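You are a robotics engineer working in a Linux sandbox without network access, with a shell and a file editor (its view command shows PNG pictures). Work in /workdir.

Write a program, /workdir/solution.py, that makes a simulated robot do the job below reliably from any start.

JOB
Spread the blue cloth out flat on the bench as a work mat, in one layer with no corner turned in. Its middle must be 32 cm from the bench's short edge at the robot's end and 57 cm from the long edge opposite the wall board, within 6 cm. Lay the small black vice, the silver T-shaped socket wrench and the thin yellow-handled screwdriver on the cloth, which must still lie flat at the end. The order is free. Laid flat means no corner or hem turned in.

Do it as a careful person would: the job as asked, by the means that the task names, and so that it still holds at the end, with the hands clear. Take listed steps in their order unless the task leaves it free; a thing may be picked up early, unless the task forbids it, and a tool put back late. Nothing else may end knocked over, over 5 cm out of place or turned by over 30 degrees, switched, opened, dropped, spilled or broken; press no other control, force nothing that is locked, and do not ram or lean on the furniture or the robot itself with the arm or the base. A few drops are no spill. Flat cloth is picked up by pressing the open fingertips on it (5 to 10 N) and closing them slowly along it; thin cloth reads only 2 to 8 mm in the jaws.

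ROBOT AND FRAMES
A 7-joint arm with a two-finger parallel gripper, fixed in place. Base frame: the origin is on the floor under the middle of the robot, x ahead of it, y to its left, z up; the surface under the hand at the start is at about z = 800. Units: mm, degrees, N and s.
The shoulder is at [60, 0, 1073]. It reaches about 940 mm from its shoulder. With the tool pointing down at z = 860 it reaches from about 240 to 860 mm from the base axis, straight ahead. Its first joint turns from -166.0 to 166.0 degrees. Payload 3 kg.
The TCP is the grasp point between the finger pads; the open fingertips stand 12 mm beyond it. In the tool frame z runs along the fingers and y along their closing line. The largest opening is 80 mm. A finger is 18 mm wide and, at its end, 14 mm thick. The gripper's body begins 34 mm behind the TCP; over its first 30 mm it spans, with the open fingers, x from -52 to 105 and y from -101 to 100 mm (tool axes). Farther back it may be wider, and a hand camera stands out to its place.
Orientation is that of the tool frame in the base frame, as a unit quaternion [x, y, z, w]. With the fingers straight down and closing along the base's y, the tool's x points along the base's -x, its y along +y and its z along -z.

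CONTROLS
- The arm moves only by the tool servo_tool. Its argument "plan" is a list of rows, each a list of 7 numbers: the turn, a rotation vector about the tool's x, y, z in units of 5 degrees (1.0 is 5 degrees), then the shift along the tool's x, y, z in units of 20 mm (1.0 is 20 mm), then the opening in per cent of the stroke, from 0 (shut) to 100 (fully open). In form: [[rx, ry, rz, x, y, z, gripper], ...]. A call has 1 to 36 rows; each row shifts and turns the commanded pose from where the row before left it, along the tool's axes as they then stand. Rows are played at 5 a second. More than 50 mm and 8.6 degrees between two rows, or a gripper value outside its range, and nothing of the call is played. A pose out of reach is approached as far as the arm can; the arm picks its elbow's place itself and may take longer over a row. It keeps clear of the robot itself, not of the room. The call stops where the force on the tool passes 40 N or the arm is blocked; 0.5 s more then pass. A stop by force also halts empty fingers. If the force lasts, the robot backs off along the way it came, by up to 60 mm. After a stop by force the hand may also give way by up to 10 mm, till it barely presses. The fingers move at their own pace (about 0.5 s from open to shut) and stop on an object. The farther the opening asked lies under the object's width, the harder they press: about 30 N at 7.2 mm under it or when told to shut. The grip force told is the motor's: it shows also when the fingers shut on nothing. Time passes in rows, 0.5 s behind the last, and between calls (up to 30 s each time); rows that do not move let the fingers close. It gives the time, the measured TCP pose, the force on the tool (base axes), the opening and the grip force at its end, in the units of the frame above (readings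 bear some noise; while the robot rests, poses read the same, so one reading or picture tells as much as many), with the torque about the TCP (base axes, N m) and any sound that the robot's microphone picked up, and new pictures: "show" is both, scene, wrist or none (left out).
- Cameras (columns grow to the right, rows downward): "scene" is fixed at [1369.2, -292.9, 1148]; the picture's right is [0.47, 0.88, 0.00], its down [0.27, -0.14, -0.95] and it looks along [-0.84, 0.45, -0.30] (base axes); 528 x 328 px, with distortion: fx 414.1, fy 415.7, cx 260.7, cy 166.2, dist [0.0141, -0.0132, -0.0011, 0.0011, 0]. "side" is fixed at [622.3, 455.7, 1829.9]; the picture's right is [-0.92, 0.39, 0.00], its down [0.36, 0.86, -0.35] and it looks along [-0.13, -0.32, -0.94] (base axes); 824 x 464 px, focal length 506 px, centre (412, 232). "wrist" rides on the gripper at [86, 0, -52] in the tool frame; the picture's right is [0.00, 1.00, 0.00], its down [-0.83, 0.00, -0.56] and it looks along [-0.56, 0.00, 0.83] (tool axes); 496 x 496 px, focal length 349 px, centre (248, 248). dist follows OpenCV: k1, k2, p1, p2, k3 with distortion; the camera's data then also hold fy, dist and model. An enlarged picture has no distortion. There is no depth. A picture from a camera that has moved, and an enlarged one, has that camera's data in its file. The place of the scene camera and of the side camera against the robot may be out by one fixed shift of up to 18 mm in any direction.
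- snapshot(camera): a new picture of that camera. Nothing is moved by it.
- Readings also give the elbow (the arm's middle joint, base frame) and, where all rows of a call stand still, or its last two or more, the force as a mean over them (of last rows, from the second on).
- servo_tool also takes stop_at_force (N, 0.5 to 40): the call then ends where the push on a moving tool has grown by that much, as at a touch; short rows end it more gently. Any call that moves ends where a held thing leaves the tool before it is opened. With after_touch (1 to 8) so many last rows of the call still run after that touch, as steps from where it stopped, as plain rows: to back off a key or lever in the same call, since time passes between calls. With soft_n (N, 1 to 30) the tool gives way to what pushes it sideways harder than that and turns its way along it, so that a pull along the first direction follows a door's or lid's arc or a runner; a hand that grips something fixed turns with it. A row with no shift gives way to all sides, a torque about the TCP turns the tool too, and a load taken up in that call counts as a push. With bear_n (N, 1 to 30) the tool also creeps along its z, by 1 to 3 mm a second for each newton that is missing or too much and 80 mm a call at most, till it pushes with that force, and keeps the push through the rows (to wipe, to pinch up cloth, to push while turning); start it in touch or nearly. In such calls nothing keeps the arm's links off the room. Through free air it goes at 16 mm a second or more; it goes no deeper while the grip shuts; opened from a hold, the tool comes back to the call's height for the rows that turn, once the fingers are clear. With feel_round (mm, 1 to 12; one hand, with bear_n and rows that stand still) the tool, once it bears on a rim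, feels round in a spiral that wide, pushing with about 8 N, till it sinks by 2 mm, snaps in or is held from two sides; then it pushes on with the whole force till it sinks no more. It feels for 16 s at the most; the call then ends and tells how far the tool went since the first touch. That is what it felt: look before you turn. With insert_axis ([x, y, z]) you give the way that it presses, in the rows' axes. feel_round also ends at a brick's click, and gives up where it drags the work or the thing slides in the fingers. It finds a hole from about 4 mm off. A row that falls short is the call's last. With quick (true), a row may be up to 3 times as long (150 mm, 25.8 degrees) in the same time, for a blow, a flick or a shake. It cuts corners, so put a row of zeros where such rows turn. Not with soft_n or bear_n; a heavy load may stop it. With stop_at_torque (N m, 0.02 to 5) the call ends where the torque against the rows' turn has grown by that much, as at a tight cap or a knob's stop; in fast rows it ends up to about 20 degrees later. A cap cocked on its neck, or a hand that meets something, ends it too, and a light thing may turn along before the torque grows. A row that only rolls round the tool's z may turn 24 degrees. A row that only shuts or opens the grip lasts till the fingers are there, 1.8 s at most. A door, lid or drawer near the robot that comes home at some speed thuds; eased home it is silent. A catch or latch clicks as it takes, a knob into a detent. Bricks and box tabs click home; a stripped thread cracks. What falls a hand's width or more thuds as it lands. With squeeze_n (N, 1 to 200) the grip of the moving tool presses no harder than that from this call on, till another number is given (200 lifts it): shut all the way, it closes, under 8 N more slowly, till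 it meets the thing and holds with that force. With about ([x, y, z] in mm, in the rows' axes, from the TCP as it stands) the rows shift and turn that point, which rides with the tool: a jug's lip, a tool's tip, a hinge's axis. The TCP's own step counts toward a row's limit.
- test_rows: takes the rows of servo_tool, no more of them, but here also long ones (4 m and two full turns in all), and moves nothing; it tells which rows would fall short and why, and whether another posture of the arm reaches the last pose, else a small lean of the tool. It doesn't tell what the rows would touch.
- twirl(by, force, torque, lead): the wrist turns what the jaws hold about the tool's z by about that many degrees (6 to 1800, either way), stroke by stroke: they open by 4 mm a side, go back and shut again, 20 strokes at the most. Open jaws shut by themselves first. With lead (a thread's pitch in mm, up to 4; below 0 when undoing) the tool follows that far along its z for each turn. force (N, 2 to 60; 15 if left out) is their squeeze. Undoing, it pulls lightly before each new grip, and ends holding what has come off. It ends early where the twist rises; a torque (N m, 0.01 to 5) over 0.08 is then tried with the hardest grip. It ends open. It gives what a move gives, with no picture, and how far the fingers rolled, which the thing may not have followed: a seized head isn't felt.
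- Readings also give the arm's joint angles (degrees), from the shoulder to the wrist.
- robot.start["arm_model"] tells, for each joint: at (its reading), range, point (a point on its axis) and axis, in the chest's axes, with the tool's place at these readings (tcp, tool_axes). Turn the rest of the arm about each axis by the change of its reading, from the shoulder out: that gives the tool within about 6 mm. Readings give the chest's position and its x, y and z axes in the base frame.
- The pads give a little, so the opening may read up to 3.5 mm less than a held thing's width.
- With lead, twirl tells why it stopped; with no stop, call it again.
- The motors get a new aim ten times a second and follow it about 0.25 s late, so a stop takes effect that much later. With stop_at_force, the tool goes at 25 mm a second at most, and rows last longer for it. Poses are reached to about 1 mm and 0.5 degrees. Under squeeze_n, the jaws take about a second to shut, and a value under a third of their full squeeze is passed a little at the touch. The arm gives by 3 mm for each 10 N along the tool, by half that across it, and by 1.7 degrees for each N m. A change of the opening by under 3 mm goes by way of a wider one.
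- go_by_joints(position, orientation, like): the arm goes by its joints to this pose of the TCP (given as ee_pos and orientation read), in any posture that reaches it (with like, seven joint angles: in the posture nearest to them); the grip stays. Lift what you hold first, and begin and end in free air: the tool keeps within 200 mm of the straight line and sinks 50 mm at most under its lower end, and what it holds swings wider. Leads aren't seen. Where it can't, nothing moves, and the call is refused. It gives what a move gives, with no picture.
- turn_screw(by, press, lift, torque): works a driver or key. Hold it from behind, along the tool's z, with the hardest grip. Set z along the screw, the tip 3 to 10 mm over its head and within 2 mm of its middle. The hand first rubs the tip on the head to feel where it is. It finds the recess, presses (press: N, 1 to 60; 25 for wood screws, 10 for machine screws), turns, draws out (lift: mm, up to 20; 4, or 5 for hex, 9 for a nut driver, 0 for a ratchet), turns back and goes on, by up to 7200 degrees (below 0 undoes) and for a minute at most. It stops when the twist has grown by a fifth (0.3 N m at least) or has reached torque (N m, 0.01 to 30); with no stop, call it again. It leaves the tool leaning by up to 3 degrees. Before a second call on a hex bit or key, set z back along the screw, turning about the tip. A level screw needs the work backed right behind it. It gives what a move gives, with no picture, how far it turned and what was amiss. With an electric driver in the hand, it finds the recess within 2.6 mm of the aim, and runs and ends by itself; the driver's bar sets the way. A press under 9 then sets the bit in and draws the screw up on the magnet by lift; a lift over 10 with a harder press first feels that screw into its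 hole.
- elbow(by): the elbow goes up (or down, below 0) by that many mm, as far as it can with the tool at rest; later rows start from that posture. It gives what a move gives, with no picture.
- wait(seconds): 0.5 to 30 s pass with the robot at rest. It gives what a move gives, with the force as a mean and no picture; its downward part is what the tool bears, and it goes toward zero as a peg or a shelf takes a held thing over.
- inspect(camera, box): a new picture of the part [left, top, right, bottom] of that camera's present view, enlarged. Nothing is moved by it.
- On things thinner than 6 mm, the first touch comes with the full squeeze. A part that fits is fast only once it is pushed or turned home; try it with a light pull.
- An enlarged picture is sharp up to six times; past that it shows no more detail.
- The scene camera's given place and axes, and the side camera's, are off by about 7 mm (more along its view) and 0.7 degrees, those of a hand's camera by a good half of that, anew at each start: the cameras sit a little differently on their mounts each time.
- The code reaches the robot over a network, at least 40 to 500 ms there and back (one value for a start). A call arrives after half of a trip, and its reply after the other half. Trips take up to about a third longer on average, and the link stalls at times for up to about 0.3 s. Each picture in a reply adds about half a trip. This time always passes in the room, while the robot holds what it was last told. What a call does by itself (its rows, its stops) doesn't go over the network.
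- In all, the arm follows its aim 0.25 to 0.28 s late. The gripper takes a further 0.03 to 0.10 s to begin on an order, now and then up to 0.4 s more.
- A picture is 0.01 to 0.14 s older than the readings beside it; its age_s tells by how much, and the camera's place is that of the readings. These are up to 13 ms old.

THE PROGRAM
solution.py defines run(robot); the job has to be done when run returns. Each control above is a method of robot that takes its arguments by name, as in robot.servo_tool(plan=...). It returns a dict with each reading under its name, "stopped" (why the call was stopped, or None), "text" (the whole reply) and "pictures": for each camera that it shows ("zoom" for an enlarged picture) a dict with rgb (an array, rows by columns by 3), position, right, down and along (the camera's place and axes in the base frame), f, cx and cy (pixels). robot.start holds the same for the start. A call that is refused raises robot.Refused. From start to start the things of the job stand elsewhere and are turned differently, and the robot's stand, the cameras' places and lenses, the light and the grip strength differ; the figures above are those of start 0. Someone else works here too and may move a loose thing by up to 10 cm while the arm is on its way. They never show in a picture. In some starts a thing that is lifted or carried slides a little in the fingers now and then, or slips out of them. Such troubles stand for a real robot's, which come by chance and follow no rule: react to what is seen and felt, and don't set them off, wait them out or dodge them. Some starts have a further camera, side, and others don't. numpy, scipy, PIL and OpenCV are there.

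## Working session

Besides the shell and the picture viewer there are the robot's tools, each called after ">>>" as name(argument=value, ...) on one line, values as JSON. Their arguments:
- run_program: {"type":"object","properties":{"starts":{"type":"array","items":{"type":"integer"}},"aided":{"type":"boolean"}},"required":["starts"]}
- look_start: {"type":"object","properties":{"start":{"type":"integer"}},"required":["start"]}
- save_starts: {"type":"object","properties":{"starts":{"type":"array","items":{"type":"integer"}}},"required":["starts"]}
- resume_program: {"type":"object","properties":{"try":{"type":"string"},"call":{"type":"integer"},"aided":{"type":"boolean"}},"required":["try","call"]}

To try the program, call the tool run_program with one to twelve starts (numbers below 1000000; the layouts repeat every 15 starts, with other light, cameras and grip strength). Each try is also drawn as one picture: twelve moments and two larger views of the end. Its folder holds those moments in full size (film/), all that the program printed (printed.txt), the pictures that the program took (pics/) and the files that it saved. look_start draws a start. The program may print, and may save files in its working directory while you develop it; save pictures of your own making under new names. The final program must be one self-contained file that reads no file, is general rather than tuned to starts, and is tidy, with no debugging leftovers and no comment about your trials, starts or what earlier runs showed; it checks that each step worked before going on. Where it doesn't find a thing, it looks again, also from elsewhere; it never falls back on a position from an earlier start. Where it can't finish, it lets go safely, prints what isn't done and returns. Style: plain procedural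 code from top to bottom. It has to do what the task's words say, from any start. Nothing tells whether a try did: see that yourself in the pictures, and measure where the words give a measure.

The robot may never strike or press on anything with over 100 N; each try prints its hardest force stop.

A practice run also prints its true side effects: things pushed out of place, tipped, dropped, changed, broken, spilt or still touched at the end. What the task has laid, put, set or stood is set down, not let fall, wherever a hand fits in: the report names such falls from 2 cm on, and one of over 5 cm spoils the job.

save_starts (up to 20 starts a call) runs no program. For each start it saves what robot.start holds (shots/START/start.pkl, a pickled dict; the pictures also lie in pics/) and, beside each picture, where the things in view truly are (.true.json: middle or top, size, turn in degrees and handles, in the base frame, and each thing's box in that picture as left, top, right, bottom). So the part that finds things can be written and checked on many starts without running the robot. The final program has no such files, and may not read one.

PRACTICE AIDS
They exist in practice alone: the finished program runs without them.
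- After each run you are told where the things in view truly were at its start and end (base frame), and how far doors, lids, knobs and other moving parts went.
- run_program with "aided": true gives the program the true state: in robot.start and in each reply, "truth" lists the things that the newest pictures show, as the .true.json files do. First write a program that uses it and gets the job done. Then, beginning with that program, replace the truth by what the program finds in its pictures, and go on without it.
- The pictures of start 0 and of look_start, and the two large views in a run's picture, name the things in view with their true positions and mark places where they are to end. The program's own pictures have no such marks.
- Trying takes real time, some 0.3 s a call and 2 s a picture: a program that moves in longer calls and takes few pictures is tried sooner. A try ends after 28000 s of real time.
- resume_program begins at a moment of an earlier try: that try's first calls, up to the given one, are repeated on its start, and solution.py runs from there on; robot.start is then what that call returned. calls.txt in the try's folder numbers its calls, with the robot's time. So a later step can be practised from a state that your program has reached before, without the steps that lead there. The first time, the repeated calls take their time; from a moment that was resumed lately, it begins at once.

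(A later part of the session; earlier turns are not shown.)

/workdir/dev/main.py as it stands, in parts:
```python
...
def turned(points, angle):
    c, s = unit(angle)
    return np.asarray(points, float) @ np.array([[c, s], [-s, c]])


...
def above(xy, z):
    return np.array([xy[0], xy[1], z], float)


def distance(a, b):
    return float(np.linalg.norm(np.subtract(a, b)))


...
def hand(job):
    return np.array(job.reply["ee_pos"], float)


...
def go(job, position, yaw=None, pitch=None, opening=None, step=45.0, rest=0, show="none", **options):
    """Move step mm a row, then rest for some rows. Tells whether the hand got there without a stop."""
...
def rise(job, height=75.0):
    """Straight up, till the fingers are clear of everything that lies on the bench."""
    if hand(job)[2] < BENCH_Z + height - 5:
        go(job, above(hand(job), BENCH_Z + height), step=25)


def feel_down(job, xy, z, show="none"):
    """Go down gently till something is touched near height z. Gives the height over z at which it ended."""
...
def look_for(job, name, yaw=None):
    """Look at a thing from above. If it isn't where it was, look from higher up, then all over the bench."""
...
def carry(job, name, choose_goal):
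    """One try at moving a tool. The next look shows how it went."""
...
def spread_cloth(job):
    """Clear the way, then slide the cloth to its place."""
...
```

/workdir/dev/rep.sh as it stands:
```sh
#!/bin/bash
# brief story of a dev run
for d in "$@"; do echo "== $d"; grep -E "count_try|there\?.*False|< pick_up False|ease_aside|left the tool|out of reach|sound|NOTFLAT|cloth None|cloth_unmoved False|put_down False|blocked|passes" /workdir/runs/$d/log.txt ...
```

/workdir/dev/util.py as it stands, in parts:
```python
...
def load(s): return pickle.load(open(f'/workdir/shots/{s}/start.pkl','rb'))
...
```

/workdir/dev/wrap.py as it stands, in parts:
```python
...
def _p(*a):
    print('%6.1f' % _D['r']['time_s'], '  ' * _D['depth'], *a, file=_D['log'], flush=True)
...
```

>>> run_program(starts=[10,11,12,3], aided=true)

```text
start 10: the program ran to its end; ended at 227 s after 82 calls; force stops 0; side effects: none; picture: runs/008_start10/film.png
truly, at the start (base frame, mm): microfibre cloth middle [-7.0, 597.0, 803.0]; bench left side top [417.0, 417.0, 800.0], turned 45.0 degrees; stump vice middle [462.0, 255.0, 808.0], turned -10.0 degrees; combination wrench middle [625.0, 434.0, 807.0], turned 51.0 degrees; tuning screwdriver middle [699.0, 390.0, 803.0], turned 40.0 degrees; packing leaflet middle [403.0, 148.0, 800.0]; stump vice spindle middle [492.0, 285.0, 808.0], slid to 0.0 (shut 0.0, open 12.0); stump vice thumb screw middle [514.0, 281.0, 808.0], turned to -0.0 degrees (shut -3600.0, open 0.0)
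truly, at the end (base frame, mm): microfibre cloth middle [388.0, 412.0, 803.0]; bench left side top [417.0, 417.0, 800.0], turned 45.0 degrees; stump vice middle [376.0, 469.0, 812.0], turned 39.0 degrees; combination wrench middle [428.0, 372.0, 811.0], turned 45.0 degrees; tuning screwdriver middle [391.0, 401.0, 808.0], turned 32.0 degrees; stump vice spindle middle [374.0, 511.0, 812.0], slid to -0.0 (shut 0.0, open 12.0); stump vice thumb screw middle [391.0, 525.0, 812.0], turned to -0.0 degrees (shut -3600.0, open 0.0); thick round file middle [590.0, 216.0, 803.0], turned 48.0 degrees; packing leaflet middle [403.0, 148.0, 800.0]
truly, parts that move: stump vice spindle slides from 0 (shut) to 12 (open) mm: 0 at the start, 0 to 0 on the way, -0 at the end; stump vice thumb screw turns from -3600 (shut) to 0 (open) degrees: -0 at the start, -0 to -0 on the way, -0 at the end; fore nut far clip slides from 0 (shut) to 4 (open) mm: -0 at the start, -0 to -0 on the way, -0 at the end
Done: the cloth lies flat, 31 mm from its place, with the three tools on it.
tries {'lay the cloth flat in its place': 1, 'lay the vice on the cloth': 3, 'lay the wrench on the cloth': 1, 'lay the screwdriver on the cloth': 2} t 227.0

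start 11: the program ran to its end; ended at 153 s after 53 calls; force stops 0; side effects: none; picture: runs/008_start11/film.png
truly, at the start (base frame, mm): microfibre cloth middle [63.0, 597.0, 803.0]; bench left side top [488.0, 417.0, 800.0], turned 45.0 degrees; stump vice middle [619.0, 295.0, 808.0], turned 11.0 degrees; combination wrench middle [696.0, 434.0, 807.0], turned 51.0 degrees; tuning screwdriver middle [770.0, 390.0, 803.0], turned 40.0 degrees; packing leaflet middle [474.0, 148.0, 800.0]; thick round file middle [660.0, 216.0, 803.0], turned 48.0 degrees; stump vice spindle middle [637.0, 333.0, 808.0], slid to 0.0 (shut 0.0, open 12.0)
truly, at the end (base frame, mm): microfibre cloth middle [463.0, 410.0, 803.0]; bench left side top [488.0, 417.0, 800.0], turned 45.0 degrees; stump vice middle [454.0, 467.0, 812.0], turned 45.0 degrees; combination wrench middle [500.0, 369.0, 811.0], turned 45.0 degrees; tuning screwdriver middle [466.0, 393.0, 808.0], turned 34.0 degrees; stump vice spindle middle [447.0, 508.0, 812.0], slid to -0.0 (shut 0.0, open 12.0); stump vice thumb screw middle [463.0, 524.0, 812.0], turned to -0.0 degrees (shut -3600.0, open 0.0); thick round file middle [660.0, 216.0, 803.0], turned 48.0 degrees; packing leaflet middle [474.0, 148.0, 800.0]
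truly, parts that move: stump vice spindle slides from 0 (shut) to 12 (open) mm: 0 at the start, 0 to 0 on the way, -0 at the end; stump vice thumb screw turns from -3600 (shut) to 0 (open) degrees: -0 at the start, -0 to -0 on the way, -0 at the end; fore nut far clip slides from 0 (shut) to 4 (open) mm: -0 at the start, -0 to -0 on the way, -0 at the end
Done: the cloth lies flat, 26 mm from its place, with the three tools on it.
tries {'lay the cloth flat in its place': 1, 'lay the vice on the cloth': 1, 'lay the wrench on the cloth': 1, 'lay the screwdriver on the cloth': 1} t 152.6

start 12: the program ran to its end; ended at 211 s after 74 calls; force stops 0; side effects: none; picture: runs/008_start12/film.png
truly, at the start (base frame, mm): microfibre cloth middle [99.0, 632.0, 803.0]; bench left side top [523.0, 452.0, 800.0], turned 45.0 degrees; stump vice middle [479.0, 375.0, 808.0], turned -33.0 degrees; combination wrench middle [731.0, 469.0, 807.0], turned 51.0 degrees; tuning screwdriver middle [805.0, 425.0, 803.0], turned 40.0 degrees; packing leaflet middle [509.0, 184.0, 800.0]; stump vice thumb screw middle [537.0, 378.0, 808.0], turned to -0.0 degrees (shut -3600.0, open 0.0); thick round file middle [696.0, 252.0, 803.0], turned 48.0 degrees
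truly, at the end (base frame, mm): microfibre cloth middle [498.0, 445.0, 803.0]; bench left side top [523.0, 452.0, 800.0], turned 45.0 degrees; stump vice middle [485.0, 503.0, 812.0], turned 41.0 degrees; combination wrench middle [536.0, 404.0, 811.0], turned 45.0 degrees; tuning screwdriver middle [502.0, 434.0, 808.0], turned 34.0 degrees; stump vice spindle middle [481.0, 545.0, 812.0], slid to -0.0 (shut 0.0, open 12.0); stump vice thumb screw middle [498.0, 559.0, 812.0], turned to -0.0 degrees (shut -3600.0, open 0.0); packing leaflet middle [509.0, 184.0, 800.0]; thick round file middle [696.0, 252.0, 803.0], turned 48.0 degrees
truly, parts that move: stump vice thumb screw turns from -3600 (shut) to 0 (open) degrees: -0 at the start, -0 to -0 on the way, -0 at the end; stump vice spindle slides from 0 (shut) to 12 (open) mm: 0 at the start, 0 to 0 on the way, -0 at the end; fore nut far clip slides from 0 (shut) to 4 (open) mm: -0 at the start, -0 to -0 on the way, -0 at the end
Done: the cloth lies flat, 26 mm from its place, with the three tools on it.
tries {"move the vice out of the cloth's way": 2, 'lay the cloth flat in its place': 1, 'lay the vice on the cloth': 1, 'lay the wrench on the cloth': 1, 'lay the screwdriver on the cloth': 1} t 210.5

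start 3: the program ran to its end; ended at 206 s after 74 calls; force stops 0; side effects: none; picture: runs/008_start3/film.png
truly, at the start (base frame, mm): microfibre cloth middle [99.0, 632.0, 803.0]; bench left side top [523.0, 453.0, 800.0], turned 45.0 degrees; stump vice middle [577.0, 321.0, 808.0], turned 92.0 degrees; combination wrench middle [731.0, 469.0, 807.0], turned 51.0 degrees; tuning screwdriver middle [805.0, 425.0, 803.0], turned 40.0 degrees
truly, at the end (base frame, mm): microfibre cloth middle [495.0, 450.0, 803.0]; bench left side top [523.0, 453.0, 800.0], turned 45.0 degrees; stump vice middle [486.0, 505.0, 812.0], turned 42.0 degrees; combination wrench middle [533.0, 411.0, 811.0], turned 45.0 degrees; tuning screwdriver middle [496.0, 439.0, 808.0], turned 32.0 degrees; stump vice spindle middle [482.0, 547.0, 812.0], slid to 0.0 (shut 0.0, open 12.0); stump vice thumb screw middle [498.0, 562.0, 812.0], turned to 0.0 degrees (shut -3600.0, open 0.0); packing leaflet middle [509.0, 184.0, 800.0]; thick round file middle [696.0, 252.0, 803.0], turned 48.0 degrees
truly, parts that move: stump vice thumb screw turns from -3600 (shut) to 0 (open) degrees: -0 at the start, -0 to -0 on the way, 0 at the end; stump vice spindle slides from 0 (shut) to 12 (open) mm: 0 at the start, 0 to 0 on the way, 0 at the end; fore nut far clip slides from 0 (shut) to 4 (open) mm: -0 at the start, -0 to -0 on the way, -0 at the end
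Done: the cloth lies flat, 28 mm from its place, with the three tools on it.
tries {"move the vice out of the cloth's way": 1, 'lay the cloth flat in its place': 1, 'lay the vice on the cloth': 1, 'lay the wrench on the cloth': 1, 'lay the screwdriver on the cloth': 2} t 205.8
```

```bash
cd /workdir/dev; ./rep.sh 008_start10 008_start11 008_start12 008_start3; awk '/lay the vice/{f=1} /lay the wrench/{f=0} f' ../runs/008_start10/log.txt | grep -E "servo|CHANGED|pick_up|put_down" | cut -c1-190 | head -60
```

```text
== 008_start10
 48.5 > count_try lay the cloth flat in its place
 66.8 > count_try lay the vice on the cloth
 83.1 . servo_tool 3 [463.9, 260.9, 851.5] F [-0.2, -0.8, 0.0] w 0.0 J [29, 12, 4, 141, -2, 27, -46] stopped in row 3: the held thing left the tool; the commanded pose is
 83.1 < pick_up False
 88.2 > count_try lay the vice on the cloth
 106.1 . servo_tool 8 [372.2, 475.8, 852.8] F [0.2, 0.7, -0.2] w 0.3 J [36, 24, 20, 123, -15, 35, -62] stopped in row 8: the held thing left the tool; the commanded pose 
 112.3 > count_try lay the vice on the cloth
 141.6 > count_try lay the wrench on the cloth
 168.3 > count_try lay the screwdriver on the cloth
 182.7 there? screwdriver {xy=(704.9,383.0) yaw=46.4 side=-1 seen=0.60 outline=0.04 paint=-0.00 weakest=0.03} False
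 182.7 < pick_up False
 190.3 > count_try lay the screwdriver on the cloth
== 008_start11
 46.8 > count_try lay the cloth flat in its place
 63.7 > count_try lay the vice on the cloth
 90.7 > count_try lay the wrench on the cloth
 121.6 > count_try lay the screwdriver on the cloth
== 008_start12
 24.7 > count_try move the vice out of the cloth's way
 58.2 there? vice {xy=(473.6,368.0) yaw=57.2 side=-1 seen=0.72 outline=0.07 paint=1.00 weakest=-0.15} False
 58.2 < pick_up False
 65.5 > count_try move the vice out of the cloth's way
 96.3 > count_try lay the cloth flat in its place
 114.4 > count_try lay the vice on the cloth
 142.4 > count_try lay the wrench on the cloth
 177.1 > count_try lay the screwdriver on the cloth
== 008_start3
 22.1 > count_try move the vice out of the cloth's way
 72.4 > count_try lay the cloth flat in its place
 89.2 > count_try lay the vice on the cloth
 114.5 > count_try lay the wrench on the cloth
 151.8 > count_try lay the screwdriver on the cloth
 165.8 there? screwdriver {xy=(808.6,419.2) yaw=43.0 side=-1 seen=0.70 outline=0.07 paint=-0.00 weakest=0.04} False
 165.8 < pick_up False
 172.7 > count_try lay the screwdriver on the cloth
  70.5      . servo_tool 10  [471.9, 298.5, 1009.4] F [0.2, -0.2, 0.8] w 79.8 J [37, 14, 7, 109, -20, 87, -28]  
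  70.5    > pick_up  vice {cost=-78.3 start=(463.7,261.6) end=(372.8,473.7) yaws=(80.8,128.9) flip=0 pitch=0 grip=7 opening=66}
  73.3      . servo_tool 5  [463.5, 261.2, 882.3] F [-0.8, 0.0, 0.2] w 66.0 J [27, 8, 6, 141, -2, 32, -47]  
  74.3      . servo_tool 1  [462.8, 261.3, 839.1] F [0.5, -0.3, 0.6] w 66.0 J [27, 14, 6, 141, -3, 25, -46]  
  77.9        . servo_tool 15 {'stop_at_force': 2.5} [465.3, 261.0, 812.3] F [-0.6, 0.2, 1.2] w 66.0 J [30, 18, 3, 140, -3, 21, -46] stopped in row 14: the force on the tool changed by as mu
  79.0      . servo_tool 1  [463.1, 261.4, 813.5] F [0.4, -0.1, 0.2] w 66.0 J [30, 18, 3, 141, -3, 21, -46]  
  80.7      . servo_tool 2  [463.0, 261.4, 813.4] F [-0.9, 0.5, -0.2] w 43.7 J [29, 18, 3, 141, -2, 21, -46]  
  83.1      . servo_tool 3  [463.9, 260.9, 851.5] F [-0.2, -0.8, 0.0] w 0.0 J [29, 12, 4, 141, -2, 27, -46] stopped in row 3: the held thing left the tool; the commanded pose is  
  83.1    < pick_up False
  83.1    > put_down  (463.9,260.9)
  84.5      . servo_tool 2  [463.9, 260.9, 851.4] F [0.3, 0.3, -0.2] w 11.7 J [29, 12, 4, 141, -2, 27, -46]  
  84.5    < put_down True
  85.6    . servo_tool 1  [463.6, 260.9, 875.3] F [-0.5, -0.4, 0.2] w 11.7 J [29, 8, 4, 141, -1, 30, -47]  
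  88.2    . servo_tool 9  [419.5, 441.6, 1078.8] F [-0.6, 0.5, -1.0] w 80.0 J [43, 28, 9, 77, 0, 110, 7]  
  91.3      . servo_tool 7  [472.0, 298.7, 1007.7] F [-0.5, -0.1, -0.1] w 80.0 J [36, 14, 8, 109, -20, 87, -28]  
  91.3    > pick_up  vice {cost=-69.3 start=(464.4,263.0) end=(372.3,473.9) yaws=(79.8,128.9) flip=0 pitch=0 grip=7 opening=60}
  94.5      . servo_tool 5  [465.0, 261.7, 883.3] F [-1.0, -0.1, 0.3] w 59.9 J [26, 8, 7, 141, -2, 32, -45]  
  95.5      . servo_tool 1  [464.8, 263.9, 837.8] F [-0.1, 0.8, 0.3] w 59.9 J [26, 15, 7, 141, -4, 25, -44]  
  99.1        . servo_tool 14 {'stop_at_force': 2.5} [464.2, 261.8, 812.5] F [-0.4, -0.1, 1.5] w 59.9 J [26, 18, 6, 140, -6, 22, -43] stopped in row 13: the force on the tool changed by as m
 100.1      . servo_tool 1  [464.5, 263.2, 813.5] F [-0.4, -0.3, -0.5] w 59.9 J [26, 18, 6, 140, -6, 22, -43]  
 101.8      . servo_tool 2  [464.5, 263.3, 813.6] F [0.4, 0.2, -0.5] w 43.8 J [26, 18, 6, 140, -5, 22, -43]  
 103.3      . servo_tool 3  [464.5, 262.2, 851.2] F [0.2, 0.2, -2.0] w 43.8 J [25, 12, 8, 141, -3, 27, -44]  
 103.3         CHANGED stump vice [463.0, 256.0, 808.0] -10.0 -> [463.0, 255.0, 846.0] -10.0 0
 103.3    < pick_up True
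 106.1    . servo_tool 8  [372.2, 475.8, 852.8] F [0.2, 0.7, -0.2] w 0.3 J [36, 24, 20, 123, -15, 35, -62] stopped in row 8: the held thing left the tool; the commanded pose is  
 106.1       CHANGED stump vice [463.0, 255.0, 846.0] -10.0 -> [418.0, 365.0, 812.0] 18.0 1
 106.1    > put_down  (372.2,475.8)
 107.5      . servo_tool 2  [372.4, 475.6, 852.8] F [-1.1, 0.4, -0.4] w 12.1 J [36, 24, 20, 123, -14, 35, -62]  
 107.5    < put_down True
 108.6    . servo_tool 1  [372.4, 475.2, 874.1] F [0.6, -0.9, 0.2] w 12.1 J [35, 22, 22, 123, -13, 37, -63]  
 112.3    . servo_tool 14  [418.5, 440.3, 1080.8] F [-0.5, -0.3, 0.3] w 79.7 J [42, 27, 10, 77, 0, 109, 8]  
 116.8      . servo_tool 10  [405.8, 405.2, 1007.4] F [-0.5, 0.3, -0.9] w 79.7 J [43, 15, 17, 109, -29, 83, -37]  
 116.8    > pick_up  vice {cost=-79.3 start=(417.3,371.4) end=(372.6,473.8) yaws=(107.8,128.9) flip=0 pitch=0 grip=7 opening=66}
 119.3      . servo_tool 5  [416.3, 371.1, 886.5] F [-0.3, -0.6, -0.1] w 66.0 J [29, 12, 17, 134, -6, 34, -58]  
 120.3      . servo_tool 1  [418.5, 371.9, 842.4] F [-0.4, 0.5, 1.1] w 66.0 J [30, 18, 15, 134, -10, 28, -54]  
 123.7        . servo_tool 14 {'stop_at_force': 2.5} [417.4, 372.3, 816.7] F [-0.1, -0.4, 2.0] w 66.0 J [33, 22, 12, 134, -11, 25, -54] stopped in row 13: the force on the tool changed by as
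 124.9      . servo_tool 1  [416.6, 370.5, 818.5] F [-0.2, -0.8, -0.1] w 66.0 J [33, 22, 12, 134, -10, 26, -54]  
 127.0      . servo_tool 2  [416.7, 370.5, 818.4] F [-0.1, -0.3, 0.1] w 43.6 J [33, 22, 12, 134, -10, 26, -54]  
 128.5      . servo_tool 3  [417.3, 371.4, 856.7] F [-0.1, -0.7, -2.7] w 43.6 J [31, 16, 14, 134, -8, 31, -56]  
 128.5         CHANGED stump vice [419.0, 365.0, 812.0] 18.0 -> [419.0, 366.0, 850.0] 18.0 1
 128.5    < pick_up True
 130.1    . servo_tool 4  [372.6, 473.7, 856.6] F [0.4, 0.4, -2.1] w 43.6 J [37, 23, 19, 124, -14, 34, -63]  
 130.1       CHANGED stump vice [419.0, 366.0, 850.0] 18.0 -> [376.0, 469.0, 850.0] 39.0 1
 130.1    > put_down  (372.6,473.8)
 131.6      . servo_tool 2  [373.4, 474.1, 840.3] F [-0.5, -0.4, -2.5] w 43.6 J [37, 26, 19, 123, -14, 34, -63]  
 131.6         CHANGED stump vice [376.0, 469.0, 850.0] 39.0 -> [377.0, 469.0, 834.0] 39.0 1
 134.7        . servo_tool 12 {'stop_at_force': 2.5} [372.5, 473.5, 818.6] F [0.3, -0.4, -0.8] w 43.6 J [38, 28, 18, 123, -16, 31, -61] stopped in row 11: the force on the tool changed by as
 134.7           CHANGED stump vice [377.0, 469.0, 834.0] 39.0 -> [376.0, 469.0, 812.0] 39.0 1
 136.5      . servo_tool 2  [372.6, 473.5, 818.4] F [-0.3, 0.1, -0.2] w 56.0 J [38, 28, 18, 123, -16, 31, -61]  
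 136.5    < put_down True
 138.0    . servo_tool 3  [371.9, 472.4, 875.1] F [1.0, -0.3, 0.0] w 56.0 J [36, 21, 21, 124, -12, 37, -64]  
 141.6    . servo_tool 14  [419.7, 439.9, 1078.3] F [-0.6, -0.4, 0.2] w 79.7 J [43, 28, 9, 77, 0, 109, 7]  
```

```bash
cd /workdir/dev; python - <<'EOF'
from util import load
open('stage_keys.py','w').write('_KEYS = '+repr({s:[round(float(v)) for v in load(s)['ee_pos']] for s in range(15)})+'\n')
EOF
cat stage_keys.py; cat > stage.py <<'EOF'

_survey0 = survey
def _B(job, x, y): return job.goal + turned((x, y), job.bench_yaw)
def _put(job, name, x, y, yaw):
    for _ in range(4):
        goal = lambda: dict(job.tools[name], xy=_B(job, x, y), yaw=job.bench_yaw + yaw)
        carry(job, name, goal); look_for(job, name)
        if distance(job.tools[name]['xy'], _B(job, x, y)) < 10: break
def _drag(job, start, end, yaw0, yaw1):
    go(job, above(start, 900), yaw0, 0, 80); go(job, above(start, 838)); feel_down(job, start, 816)
    go(job, above(end, hand(job)[2]), yaw1, step=10, bear_n=4); rise(job)
def survey(job):
    _survey0(job)
    p = job.robot.start['ee_pos']; k = min(_KEYS, key=lambda s: distance(_KEYS[s], p)); A = job.bench_yaw
    _p('STAGE', k)
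    if k == 1:      # cloth turned by 40 and shifted
        c = job.cloth['xy']; h = turned((70, 0), A)
        _drag(job, c + h, c + turned((40, 0), A) + turned(h, 40), A, A + 40); look_for(job, 'cloth')
    if k == 7:      # dragged from near a corner without the program knowing
        c = job.cloth['xy']; h = turned((-50, -76), A)
        _drag(job, c + h, _B(job, -24, 100) + h, A + 90, A + 90); look_for(job, 'cloth')
    if k == 10:     # screwdriver hard by the file
        _put(job, 'screwdriver', 70, -222, 3)
        go(job, above(_B(job, 60, -195), 880), A + 90, 0, 0); go(job, above(_B(job, 60, -195), 830)); feel_down(job, _B(job, 60, -195), 812)
        go(job, above(_B(job, 60, -233), hand(job)[2] + 1.2), step=4); rise(job); look_for(job, 'screwdriver')
    if k == 12:     # screwdriver and wrench far out
        _put(job, 'screwdriver', 215, -245, 10)
        _put(job, 'wrench', 200, -150, -20)
    if k == 2:      # tools in each other's way on the cloth
        spread_cloth(job)
        c = turned(job.cloth['xy'] - job.goal, -A)
        _put(job, 'vice', c[0], c[1] - 10, 30)
    if k == 5:      # screwdriver across the wrench
        spread_cloth(job)
        c = turned(job.cloth['xy'] - job.goal, -A)
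        _put(job, 'wrench', c[0], c[1] - 40, 0)
        _put(job, 'screwdriver', c[0] + 25, c[1] - 5, -65)
    job.tries.clear(); job.tried.clear()
    _p('STAGE done')
EOF
cat main.py wrap.py stage_keys.py stage.py > ../solution.py
```

```text
_KEYS = {0: [385, 296, 1111], 1: [416, 309, 1071], 2: [133, 504, 1081], 3: [182, 472, 1061], 4: [338, 446, 1081], 5: [504, -46, 1120], 6: [395, 214, 1066], 7: [338, -244, 1075], 8: [475, 96, 1045], 9: [153, 402, 1082], 10: [217, 339, 1062], 11: [388, 133, 1121], 12: [424, 34, 1053], 13: [322, 458, 1075], 14: [37, 398, 1122]}
```

>>> run_program(starts=[1,7,10,12,2,5], aided=true)

```text
start 1: the program ran to its end; ended at 190 s after 62 calls; force stops 0; side effects: none; picture: runs/009_start1/film.png
truly, at the start (base frame, mm): microfibre cloth middle [-7.0, 597.0, 803.0]; bench left side top [417.0, 417.0, 800.0], turned 45.0 degrees; stump vice middle [494.0, 244.0, 808.0], turned 82.0 degrees; combination wrench middle [625.0, 434.0, 807.0], turned 51.0 degrees; tuning screwdriver middle [699.0, 390.0, 803.0], turned 40.0 degrees; stump vice thumb screw middle [467.0, 296.0, 808.0], turned to -0.0 degrees (shut -3600.0, open 0.0); stump vice spindle middle [464.0, 274.0, 808.0], slid to 0.0 (shut 0.0, open 12.0); packing leaflet middle [403.0, 148.0, 800.0]; thick round file middle [590.0, 216.0, 803.0], turned 48.0 degrees
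truly, at the end (base frame, mm): microfibre cloth middle [391.0, 411.0, 803.0]; bench left side top [417.0, 417.0, 800.0], turned 45.0 degrees; stump vice middle [378.0, 465.0, 812.0], turned 39.0 degrees; combination wrench middle [429.0, 369.0, 811.0], turned 45.0 degrees; tuning screwdriver middle [395.0, 399.0, 808.0], turned 33.0 degrees; stump vice spindle middle [377.0, 508.0, 812.0], slid to 0.0 (shut 0.0, open 12.0); stump vice thumb screw middle [394.0, 521.0, 812.0], turned to -0.0 degrees (shut -3600.0, open 0.0); thick round file middle [590.0, 216.0, 803.0], turned 48.0 degrees; packing leaflet middle [403.0, 148.0, 800.0]
truly, parts that move: stump vice thumb screw turns from -3600 (shut) to 0 (open) degrees: -0 at the start, -0 to -0 on the way, -0 at the end; stump vice spindle slides from 0 (shut) to 12 (open) mm: 0 at the start, 0 to 0 on the way, 0 at the end; fore nut far clip slides from 0 (shut) to 4 (open) mm: -0 at the start, -0 to -0 on the way, -0 at the end
Done: the cloth lies flat, 27 mm from its place, with the three tools on it.
tries {'lay the cloth flat in its place': 1, 'lay the vice on the cloth': 1, 'lay the wrench on the cloth': 1, 'lay the screwdriver on the cloth': 1} t 189.8

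start 7: the program ran to its end; ended at 215 s after 75 calls; force stops 0; side effects: none; picture: runs/009_start7/film.png
truly, at the start (base frame, mm): microfibre cloth middle [467.0, 427.0, 803.0]; bench left side top [640.0, 0.0, 800.0], turned 0.0 degrees; stump vice middle [562.0, -104.0, 808.0], turned -60.0 degrees; combination wrench middle [799.0, -135.0, 807.0], turned 6.0 degrees; tuning screwdriver middle [820.0, -219.0, 803.0], turned -5.0 degrees; packing leaflet middle [440.0, -180.0, 800.0]; stump vice spindle middle [604.0, -108.0, 808.0], slid to 0.0 (shut 0.0, open 12.0); thick round file middle [620.0, -264.0, 803.0], turned 3.0 degrees; stump vice thumb screw middle [615.0, -127.0, 808.0], turned to -0.0 degrees (shut -3600.0, open 0.0)
truly, at the end (base frame, mm): microfibre cloth middle [617.0, 12.0, 803.0]; bench left side top [640.0, 0.0, 800.0], turned 0.0 degrees; stump vice middle [646.0, 59.0, 812.0], turned 0.0 degrees; combination wrench middle [615.0, -44.0, 811.0], turned 0.0 degrees; tuning screwdriver middle [607.0, -1.0, 808.0], turned -12.0 degrees; stump vice spindle middle [671.0, 93.0, 812.0], slid to -0.0 (shut 0.0, open 12.0); stump vice thumb screw middle [693.0, 93.0, 812.0], turned to 0.0 degrees (shut -3600.0, open 0.0); thick round file middle [620.0, -264.0, 803.0], turned 3.0 degrees; packing leaflet middle [440.0, -180.0, 800.0]
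truly, parts that move: stump vice spindle slides from 0 (shut) to 12 (open) mm: 0 at the start, 0 to 0 on the way, -0 at the end; stump vice thumb screw turns from -3600 (shut) to 0 (open) degrees: -0 at the start, -0 to -0 on the way, 0 at the end; fore nut far clip slides from 0 (shut) to 4 (open) mm: -0 at the start, -0 to -0 on the way, -0 at the end
Done: the cloth lies flat, 26 mm from its place, with the three tools on it.
tries {"move the vice out of the cloth's way": 1, 'lay the cloth flat in its place': 1, 'lay the vice on the cloth': 1, 'lay the wrench on the cloth': 1, 'lay the screwdriver on the cloth': 1} t 215.0

start 10: the program ran to its end; ended at 233 s after 83 calls; force stops 0; side effects: long file was pushed out of place; picture: runs/009_start10/film.png
truly, at the start (base frame, mm): microfibre cloth middle [-7.0, 597.0, 803.0]; bench left side top [417.0, 417.0, 800.0], turned 45.0 degrees; stump vice middle [462.0, 255.0, 808.0], turned -10.0 degrees; combination wrench middle [625.0, 434.0, 807.0], turned 51.0 degrees; tuning screwdriver middle [699.0, 390.0, 803.0], turned 40.0 degrees; packing leaflet middle [403.0, 148.0, 800.0]; stump vice spindle middle [492.0, 285.0, 808.0], slid to 0.0 (shut 0.0, open 12.0); stump vice thumb screw middle [514.0, 281.0, 808.0], turned to -0.0 degrees (shut -3600.0, open 0.0)
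truly, at the end (base frame, mm): microfibre cloth middle [389.0, 412.0, 803.0]; bench left side top [417.0, 417.0, 800.0], turned 45.0 degrees; stump vice middle [381.0, 468.0, 812.0], turned 46.0 degrees; combination wrench middle [428.0, 372.0, 811.0], turned 46.0 degrees; tuning screwdriver middle [326.0, 344.0, 807.0], turned -146.0 degrees; thick round file middle [399.0, 405.0, 808.0], turned -144.0 degrees; stump vice spindle middle [374.0, 509.0, 812.0], slid to 0.0 (shut 0.0, open 12.0); stump vice thumb screw middle [390.0, 525.0, 812.0], turned to -0.0 degrees (shut -3600.0, open 0.0); packing leaflet middle [403.0, 148.0, 800.0]
truly, parts that move: stump vice spindle slides from 0 (shut) to 12 (open) mm: 0 at the start, 0 to 0 on the way, 0 at the end; stump vice thumb screw turns from -3600 (shut) to 0 (open) degrees: -0 at the start, -0 to -0 on the way, -0 at the end; fore nut far clip slides from 0 (shut) to 4 (open) mm: -0 at the start, -0 to -0 on the way, -0 at the end
Done: the cloth lies flat, 30 mm from its place, with the three tools on it.
tries {'lay the cloth flat in its place': 1, 'lay the vice on the cloth': 2, 'lay the wrench on the cloth': 1, 'lay the screwdriver on the cloth': 1} t 232.5

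start 12: the program ran to its end; ended at 279 s after 99 calls; force stops 0; side effects: none; picture: runs/009_start12/film.png
truly, at the start (base frame, mm): microfibre cloth middle [99.0, 632.0, 803.0]; bench left side top [523.0, 452.0, 800.0], turned 45.0 degrees; stump vice middle [479.0, 375.0, 808.0], turned -33.0 degrees; combination wrench middle [731.0, 469.0, 807.0], turned 51.0 degrees; tuning screwdriver middle [805.0, 425.0, 803.0], turned 40.0 degrees; packing leaflet middle [509.0, 184.0, 800.0]; stump vice thumb screw middle [537.0, 378.0, 808.0], turned to -0.0 degrees (shut -3600.0, open 0.0); thick round file middle [696.0, 252.0, 803.0], turned 48.0 degrees
truly, at the end (base frame, mm): microfibre cloth middle [503.0, 435.0, 803.0]; bench left side top [523.0, 452.0, 800.0], turned 45.0 degrees; stump vice middle [491.0, 491.0, 812.0], turned 39.0 degrees; combination wrench middle [541.0, 393.0, 811.0], turned 45.0 degrees; tuning screwdriver middle [508.0, 424.0, 808.0], turned 32.0 degrees; stump vice spindle middle [490.0, 533.0, 812.0], slid to 0.0 (shut 0.0, open 12.0); stump vice thumb screw middle [507.0, 547.0, 812.0], turned to -0.0 degrees (shut -3600.0, open 0.0); packing leaflet middle [509.0, 184.0, 800.0]; thick round file middle [696.0, 252.0, 803.0], turned 48.0 degrees
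truly, parts that move: stump vice thumb screw turns from -3600 (shut) to 0 (open) degrees: -0 at the start, -0 to -0 on the way, -0 at the end; stump vice spindle slides from 0 (shut) to 12 (open) mm: 0 at the start, 0 to 0 on the way, 0 at the end; fore nut far clip slides from 0 (shut) to 4 (open) mm: -0 at the start, -0 to -0 on the way, -0 at the end
Done: the cloth lies flat, 28 mm from its place, with the three tools on it.
tries {"move the vice out of the cloth's way": 1, 'lay the cloth flat in its place': 1, 'lay the vice on the cloth': 1, 'lay the wrench on the cloth': 1, 'lay the screwdriver on the cloth': 2} t 278.5

start 2: the program ran to its end; ended at 631 s after 313 calls; force stops 0; side effects: none; picture: runs/009_start2/film.png
truly, at the start (base frame, mm): microfibre cloth middle [-7.0, 597.0, 803.0]; bench left side top [417.0, 417.0, 800.0], turned 45.0 degrees; stump vice middle [428.0, 370.0, 808.0], turned 40.0 degrees; combination wrench middle [625.0, 434.0, 807.0], turned 51.0 degrees; tuning screwdriver middle [699.0, 390.0, 803.0], turned 40.0 degrees; stump vice spindle middle [425.0, 412.0, 808.0], slid to 0.0 (shut 0.0, open 12.0); stump vice thumb screw middle [442.0, 426.0, 808.0], turned to -0.0 degrees (shut -3600.0, open 0.0)
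truly, at the end (base frame, mm): microfibre cloth middle [575.0, -57.0, 810.0]; bench left side top [417.0, 417.0, 800.0], turned 45.0 degrees; stump vice middle [255.0, 539.0, 808.0], turned 45.0 degrees; combination wrench middle [190.0, 395.0, 807.0], turned -45.0 degrees; tuning screwdriver middle [688.0, -25.0, 811.0], turned -132.0 degrees; thick round file middle [590.0, 216.0, 803.0], turned 48.0 degrees; packing leaflet middle [403.0, 148.0, 800.0]
truly, parts that move: stump vice spindle slides from 0 (shut) to 12 (open) mm: 0 at the start, 0 to 0 on the way, 0 at the end; stump vice thumb screw turns from -3600 (shut) to 0 (open) degrees: -0 at the start, -0 to -0 on the way, -0 at the end; air filter clip slides from 0 (shut) to 4 (open) mm: -0 at the start, -0 to -0 on the way, -0 at the end; fore nut near clip slides from 0 (shut) to 4 (open) mm: -0 at the start, -0 to -0 on the way, -0 at the end; fore nut far clip slides from 0 (shut) to 4 (open) mm: -0 at the start, -0 to -0 on the way, -0 at the end
Not finished: could not move the screwdriver out of the cloth's way; the vice is not on the cloth, the wrench is not on the cloth, the screwdriver is not on the cloth, the cloth is not in its place, the cloth does not lie flat.
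tries {'lay the wrench on the cloth': 1, 'lay the vice on the cloth': 1, 'lay the screwdriver on the cloth': 1, "move the vice out of the cloth's way": 1, "move the wrench out of the cloth's way": 5, "move the screwdriver out of the cloth's way": 13} t 631.3

start 5: the program ran to its end; ended at 433 s after 198 calls; force stops 0; side effects: none; picture: runs/009_start5/film.png
truly, at the start (base frame, mm): microfibre cloth middle [597.0, 8.0, 803.0]; bench left side top [417.0, -417.0, 800.0], turned -45.0 degrees; stump vice middle [360.0, -494.0, 808.0], turned -18.0 degrees; combination wrench middle [434.0, -625.0, 807.0], turned -39.0 degrees; tuning screwdriver middle [390.0, -699.0, 803.0], turned -50.0 degrees
truly, at the end (base frame, mm): microfibre cloth middle [407.0, -390.0, 803.0]; bench left side top [417.0, -417.0, 800.0], turned -45.0 degrees; stump vice middle [464.0, -377.0, 812.0], turned -44.0 degrees; combination wrench middle [368.0, -430.0, 811.0], turned -44.0 degrees; tuning screwdriver middle [395.0, -394.0, 808.0], turned -56.0 degrees; stump vice spindle middle [506.0, -370.0, 813.0], slid to 0.0 (shut 0.0, open 12.0); stump vice thumb screw middle [521.0, -385.0, 812.0], turned to -0.0 degrees (shut -3600.0, open 0.0); thick round file middle [217.0, -590.0, 803.0], turned -42.0 degrees; packing leaflet middle [149.0, -403.0, 800.0]
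truly, parts that move: stump vice spindle slides from 0 (shut) to 12 (open) mm: 0 at the start, 0 to 0 on the way, 0 at the end; stump vice thumb screw turns from -3600 (shut) to 0 (open) degrees: -0 at the start, -0 to -0 on the way, -0 at the end; fore nut near clip slides from 0 (shut) to 4 (open) mm: -0 at the start, -0 to -0 on the way, -0 at the end; fore nut far clip slides from 0 (shut) to 4 (open) mm: -0 at the start, -0 to -0 on the way, -0 at the end
Done: the cloth lies flat, 29 mm from its place, with the three tools on it.
tries {'lay the vice on the cloth': 4, "move the vice out of the cloth's way": 1, "move the wrench out of the cloth's way": 2, "move the screwdriver out of the cloth's way": 2, 'lay the wrench on the cloth': 1, 'lay the screwdriver on the cloth': 1} t 433.0
```

View /workdir/runs/009_start10/film.png

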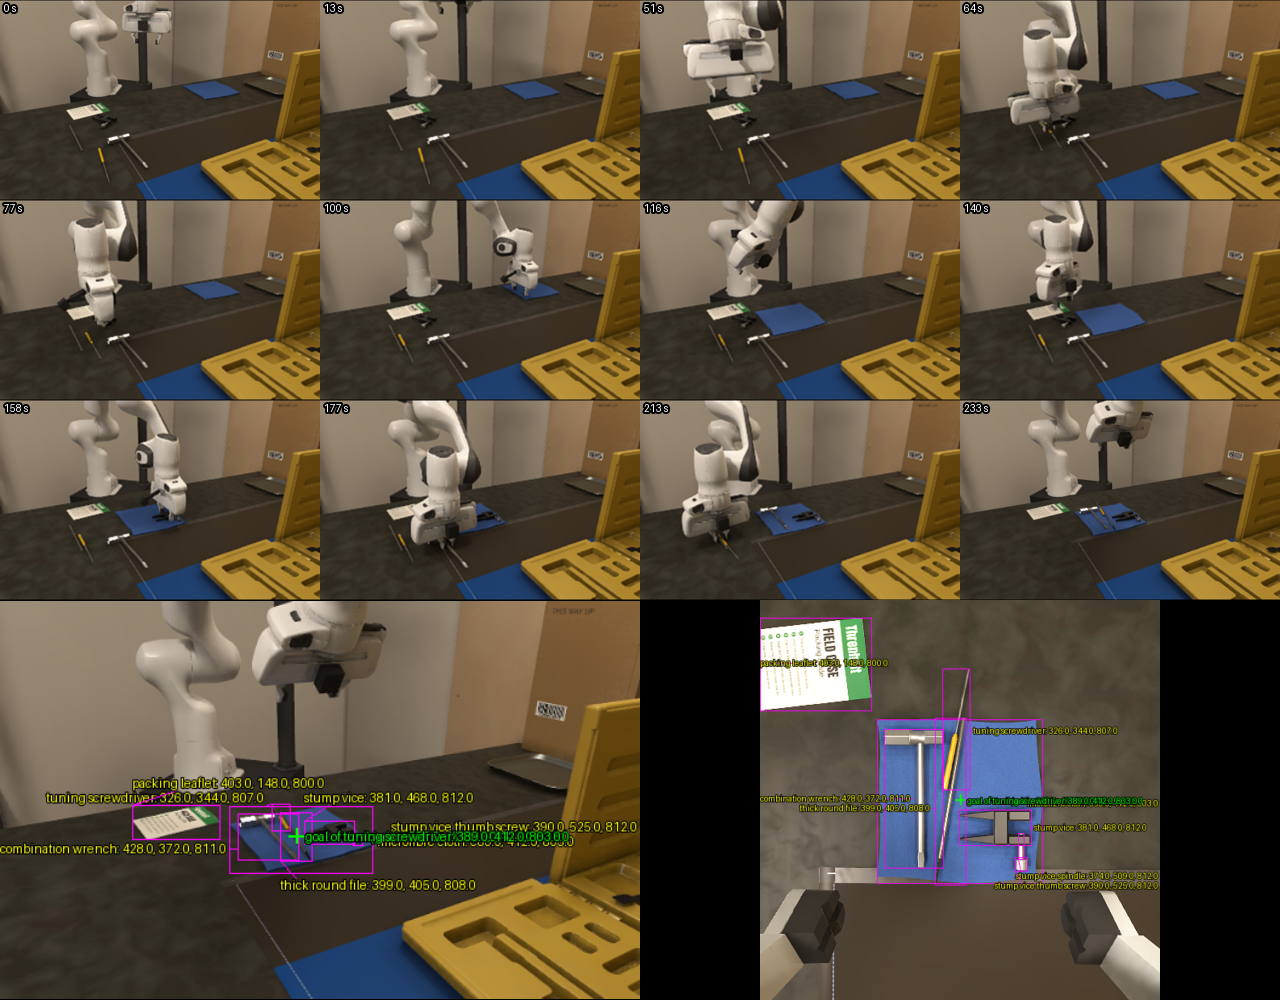

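```bash
cd /workdir/runs; awk '/lay the screwdriver/{f=1} f' 009_start10/log.txt | grep -vE "= (cloth|vice|wrench)|choose_slot|> choose_grasp|take_in|next_tool" | cut -c1-200 | head -45; cd ../dev; ./rep.sh 009_start2 | head -50; ./rep.sh 009_start5
```

```text
 194.3  > count_try  lay the screwdriver on the cloth
 194.3  > carry  screwdriver 
 194.3    < choose_grasp {cost=-74.3 start=(608.0,252.6) end=(367.0,378.4) yaws=(52.0,216.1) flip=180 pitch=0 grip=-35 opening=28}
 194.3    > look_for  screwdriver 52.0
 198.3      . servo_tool 9  [613.4, 258.9, 1007.8] F [0.3, -0.5, 0.4] w 79.8 J [37, 36, -10, 75, -8, 101, -24]  
 198.3         pic 25
 198.3         = screwdriver {xy=(587.8,224.6) yaw=234.4 side=1 seen=1.00 outline=0.69 paint=0.82 weakest=0.65} ERR 88/174 
 198.3    < look_for {xy=(587.8,224.6) yaw=234.4 side=1 seen=1.00 outline=0.69 paint=0.82 weakest=0.65}
 198.3    < choose_grasp {cost=-74.5 start=(608.2,253.1) end=(367.0,378.4) yaws=(54.4,216.1) flip=180 pitch=0 grip=-35 opening=28}
 198.3    > pick_up  screwdriver {cost=-74.5 start=(608.2,253.1) end=(367.0,378.4) yaws=(54.4,216.1) flip=180 pitch=0 grip=-35 opening=28}
 201.1      . servo_tool 5  [608.2, 254.0, 882.9] F [0.5, -0.4, 0.3] w 27.9 J [30, 24, -6, 115, 3, 41, -32]  
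 202.1      . servo_tool 1  [609.6, 252.2, 839.1] F [0.6, 0.7, -0.1] w 27.9 J [31, 29, -6, 115, 6, 36, -33]  
 202.1      > feel_down  (608.2,253.1) 812.0
 205.7        . servo_tool 15 {'stop_at_force': 2.5} [607.9, 252.6, 812.4] F [-0.3, -0.1, 1.2] w 27.9 J [31, 32, -6, 115, 6, 33, -34] stopped in row 13: the force on the tool changed by as much as was
 205.7      < feel_down 0.40
 206.9      . servo_tool 1  [607.6, 253.2, 813.2] F [0.9, -0.4, 0.7] w 27.9 J [31, 32, -6, 115, 5, 34, -33]  
 206.9         pic 26
 206.9      there? screwdriver {xy=(591.6,231.4) yaw=234.4 side=-1 seen=0.86 outline=0.64 paint=0.60 weakest=0.58} True
 213.2      . servo_tool 2  [607.5, 253.5, 813.3] F [0.3, -0.7, 0.7] w 10.6 J [31, 32, -6, 115, 5, 34, -33]  
 213.2         CHANGED tuning screwdriver [642.0, 294.0, 803.0] 48.0 -> [637.0, 299.0, 803.0] 55.0 18
 213.2         CHANGED thick round file [589.0, 217.0, 803.0] 48.0 -> [587.0, 219.0, 803.0] 55.0 18
 214.7      . servo_tool 3  [608.1, 253.2, 851.4] F [0.2, 0.3, -0.1] w 10.6 J [31, 28, -7, 116, 5, 37, -32]  
 214.7         CHANGED tuning screwdriver [637.0, 299.0, 803.0] 55.0 -> [638.0, 298.0, 842.0] 54.0 18
 214.7         CHANGED thick round file [587.0, 219.0, 803.0] 55.0 -> [587.0, 218.0, 841.0] 54.0 18
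 214.7    < pick_up True
 219.7    . servo_tool 21  [367.5, 377.6, 851.1] F [0.2, -0.2, 0.3] w 10.6 J [21, 15, 28, 140, -15, 27, -155]  
 219.7       CHANGED tuning screwdriver [638.0, 298.0, 842.0] 54.0 -> [325.0, 343.0, 841.0] -143.0 18
 219.7       CHANGED thick round file [587.0, 218.0, 841.0] 54.0 -> [398.0, 404.0, 840.0] -144.0 18
 219.7    > put_down  (367.0,378.4)
 220.8      . servo_tool 1  [365.8, 378.7, 839.4] F [-0.4, -0.1, -0.2] w 10.6 J [22, 17, 27, 140, -16, 26, -153]  
 220.8         CHANGED tuning screwdriver [325.0, 343.0, 841.0] -143.0 -> [323.0, 345.0, 830.0] -144.0 18
 220.8         CHANGED thick round file [398.0, 404.0, 840.0] -144.0 -> [397.0, 405.0, 828.0] -144.0 18
 220.8      > feel_down  (367.0,378.4) 817.3
 223.9        . servo_tool 13 {'stop_at_force': 2.5} [369.0, 378.7, 818.1] F [-1.1, -1.0, 1.2] w 10.7 J [24, 20, 24, 138, -21, 24, -150] stopped in row 11: the force on the tool changed by as much as 
 223.9           CHANGED tuning screwdriver [323.0, 345.0, 830.0] -144.0 -> [326.0, 345.0, 808.0] -144.0 17
 223.9           CHANGED thick round file [397.0, 405.0, 828.0] -144.0 -> [400.0, 405.0, 807.0] -144.0 18
 223.9      < feel_down 0.80
 225.4      . servo_tool 2  [368.5, 378.4, 817.9] F [0.2, -0.4, 0.6] w 22.6 J [24, 20, 24, 139, -21, 24, -150]  
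 225.4    < put_down True
 226.8    . servo_tool 3  [368.4, 377.6, 874.5] F [-0.1, 0.7, 0.4] w 22.6 J [19, 11, 31, 140, -11, 31, -157]  
 226.8  > look_for  cloth 45.0
 232.5    . servo_tool 24  [418.4, 440.7, 1079.0] F [-0.3, -0.8, -0.3] w 79.6 J [36, 28, 18, 77, -3, 109, 10]  
 232.5       pic 27
 232.5       = screwdriver {xy=(397.2,397.0) yaw=38.7 side=-1 seen=1.00 outline=0.77 paint=0.90 weakest=0.76} ERR 89/175 
 232.5  < look_for {xy=(389.6,410.8) yaw=-44.8 share=0.99}
== 009_start2
 21.6 > count_try move the vice out of the cloth's way
 61.1 . servo_tool 2 [509.9, 283.5, 839.2] F [0.1, 0.2, 0.1] w 0.0 J [39, 20, -6, 131, 4, 30, -106] stopped in row 2: the held thing left the tool; the commanded pose is 
 70.3 > count_try lay the cloth flat in its place
 96.3 there? vice {xy=(522.9,272.6) yaw=133.6 side=-1 seen=0.86 outline=0.05 paint=1.00 weakest=0.05} False
 96.3 < pick_up False
 125.1 > count_try lay the wrench on the cloth
 149.0 > count_try lay the vice on the cloth
 151.9 = cloth {xy=(385.9,412.6) yaw=44.3 share=0.99} ERR 1/0 ('NOTFLAT', array([10., 6., 22., 6.]))
 174.3 > count_try lay the screwdriver on the cloth
 199.0 = cloth {xy=(385.3,412.1) yaw=44.7 share=0.98} ERR 1/0 ('NOTFLAT', array([10., 7., 21., 6.]))
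 199.0 > count_try move the vice out of the cloth's way
 203.2 = cloth {xy=(385.6,411.9) yaw=44.9 share=0.97} ERR 0/0 ('NOTFLAT', array([10., 6., 22., 6.]))
 224.1 = cloth {xy=(385.6,411.9) yaw=44.9 share=0.97} ERR 0/0 ('NOTFLAT', array([10., 6., 22., 6.]))
 224.1 > count_try move the wrench out of the cloth's way
 228.3 = cloth {xy=(385.6,411.9) yaw=44.9 share=0.97} ERR 0/0 ('NOTFLAT', array([10., 6., 22., 6.]))
 235.1 there? wrench {xy=(420.5,365.1) yaw=44.3 side=1 seen=0.57 outline=0.79 paint=0.81 weakest=0.03} False
 235.1 < pick_up False
 238.4 = cloth {xy=(385.6,411.9) yaw=44.9 share=0.97} ERR 1/0 ('NOTFLAT', array([10., 6., 22., 6.]))
 238.4 > count_try move the wrench out of the cloth's way
 240.4 = cloth {xy=(385.6,411.9) yaw=44.9 share=0.97} ERR 1/0 ('NOTFLAT', array([10., 6., 22., 6.]))
 251.5 . servo_tool 9 [351.8, 338.1, 857.5] F [-2.3, 1.4, 2.7] w 0.0 J [32, 7, 16, 148, -4, 25, -172] stopped in row 3: the held thing left the tool; the commanded pose i
 255.5 = cloth {xy=(385.8,413.6) yaw=-44.1 share=0.97} ERR 2/0 ('NOTFLAT', array([ 8., 13., 6., 21.]))
 255.5 > count_try move the wrench out of the cloth's way
 259.3 = cloth {xy=(385.8,413.6) yaw=-44.1 share=0.97} ERR 2/0 ('NOTFLAT', array([ 8., 13., 6., 21.]))
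 272.1 . servo_tool 9 [195.1, 380.2, 855.6] F [-0.9, 1.0, 0.1] w 0.0 J [41, 2, 29, 156, -3, 22, -152] stopped in row 9: the held thing left the tool; the commanded pose i
 276.0 = cloth {xy=(385.8,413.6) yaw=-44.1 share=0.97} ERR 2/0 ('NOTFLAT', array([ 8., 13., 6., 21.]))
 279.0 > count_try move the wrench out of the cloth's way
 292.4 . servo_tool 5 [247.5, 362.6, 855.7] F [-2.8, 1.1, 0.7] w 0.1 J [38, 3, 24, 155, -3, 23, -158] stopped in row 3: the held thing left the tool; the commanded pose i
 296.4 > count_try move the wrench out of the cloth's way
 322.2 > count_try move the screwdriver out of the cloth's way
 347.2 = cloth {xy=(522.1,333.0) yaw=-2.51 share=0.90} ERR 5/0 ('NOTFLAT', array([21., 13., 4., 27.]))
 347.2 > count_try move the screwdriver out of the cloth's way
 353.3 = cloth {xy=(522.1,333.0) yaw=-2.51 share=0.90} ERR 5/0 ('NOTFLAT', array([21., 13., 4., 27.]))
 373.2 = cloth {xy=(522.1,333.0) yaw=-2.51 share=0.90} ERR 146/0 ('NOTFLAT', array([21., 13., 4., 27.]))
 378.2 = cloth None 
 380.1 = cloth {xy=(629.0,242.0) yaw=-7.7 share=0.85} ERR 6/0 ('NOTFLAT', array([32., 22., 1., 53.]))
 382.5 = cloth {xy=(627.8,243.5) yaw=-8.6 share=0.83} ERR 8/0 ('NOTFLAT', array([31., 23., 3., 56.]))
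 382.5 > count_try move the screwdriver out of the cloth's way
 386.7 = cloth {xy=(627.8,243.5) yaw=-8.6 share=0.83} ERR 8/0 ('NOTFLAT', array([31., 23., 3., 56.]))
 394.9 < pick_up False
 398.3 = cloth {xy=(627.8,243.5) yaw=-8.6 share=0.83} ERR 8/0 ('NOTFLAT', array([31., 23., 3., 56.]))
 398.3 > count_try move the screwdriver out of the cloth's way
 400.0 = cloth {xy=(627.8,243.5) yaw=-8.6 share=0.83} ERR 8/0 ('NOTFLAT', array([31., 23., 3., 56.]))
 408.4 > ease_aside 
 410.4 < pick_up False
 413.7 = cloth {xy=(627.8,243.5) yaw=-8.6 share=0.83} ERR 5/0 ('NOTFLAT', array([31., 23., 3., 56.]))
 413.7 > count_try move the screwdriver out of the cloth's way
 417.1 = cloth {xy=(627.8,243.5) yaw=-8.6 share=0.83} ERR 5/0 ('NOTFLAT', array([31., 23., 3., 56.]))
 437.5 = cloth {xy=(627.8,243.5) yaw=-8.6 share=0.83} ERR 75/0 ('NOTFLAT', array([31., 23., 3., 56.]))
== 009_start5
 20.0 > count_try move the vice out of the cloth's way
 54.5 there? vice {xy=(357.8,-496.9) yaw=72.6 side=1 seen=0.68 outline=0.55 paint=1.00 weakest=0.15} False
 54.5 < pick_up False
 58.0 > count_try move the vice out of the cloth's way
 67.1 there? vice {xy=(357.8,-497.3) yaw=72.6 side=1 seen=0.75 outline=0.53 paint=1.00 weakest=0.14} False
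 67.1 < pick_up False
 70.6 > count_try move the vice out of the cloth's way
 79.5 there? vice {xy=(357.0,-496.7) yaw=73.6 side=1 seen=0.61 outline=0.54 paint=1.00 weakest=-0.07} False
 79.5 < pick_up False
 83.0 > count_try move the vice out of the cloth's way
 109.5 > count_try lay the cloth flat in its place
 180.2 > count_try lay the vice on the cloth
 194.6 . servo_tool 3 [284.6, -506.9, 852.2] F [0.0, -0.3, -0.1] w 0.0 J [-62, 21, -4, 126, 2, 32, -113] stopped in row 3: the held thing left the tool; the commanded pos
 194.6 < pick_up False
 200.5 > count_try lay the vice on the cloth
 213.3 there? vice {xy=(285.8,-510.7) yaw=45.7 side=-1 seen=0.62 outline=0.52 paint=1.00 weakest=0.03} False
 213.3 < pick_up False
 218.2 > count_try lay the vice on the cloth
 246.1 = cloth {xy=(407.1,-389.9) yaw=-44.4 share=1.00} ERR 2/0 ('NOTFLAT', array([16., 5., 2., 5.]))
 246.1 > count_try move the vice out of the cloth's way
 271.0 > count_try move the wrench out of the cloth's way
 284.2 there? wrench {xy=(387.1,-412.3) yaw=-49.9 side=1 seen=0.59 outline=0.57 paint=0.97 weakest=0.18} False
 284.2 < pick_up False
 287.8 > count_try move the wrench out of the cloth's way
 311.7 > count_try move the screwdriver out of the cloth's way
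 323.4 there? screwdriver {xy=(431.4,-411.5) yaw=-106.9 side=-1 seen=0.71 outline=0.85 paint=0.53 weakest=0.84} False
 323.4 < pick_up False
 326.9 > count_try move the screwdriver out of the cloth's way
 356.4 > count_try lay the vice on the cloth
 381.2 > count_try lay the wrench on the cloth
 404.4 > count_try lay the screwdriver on the cloth
```

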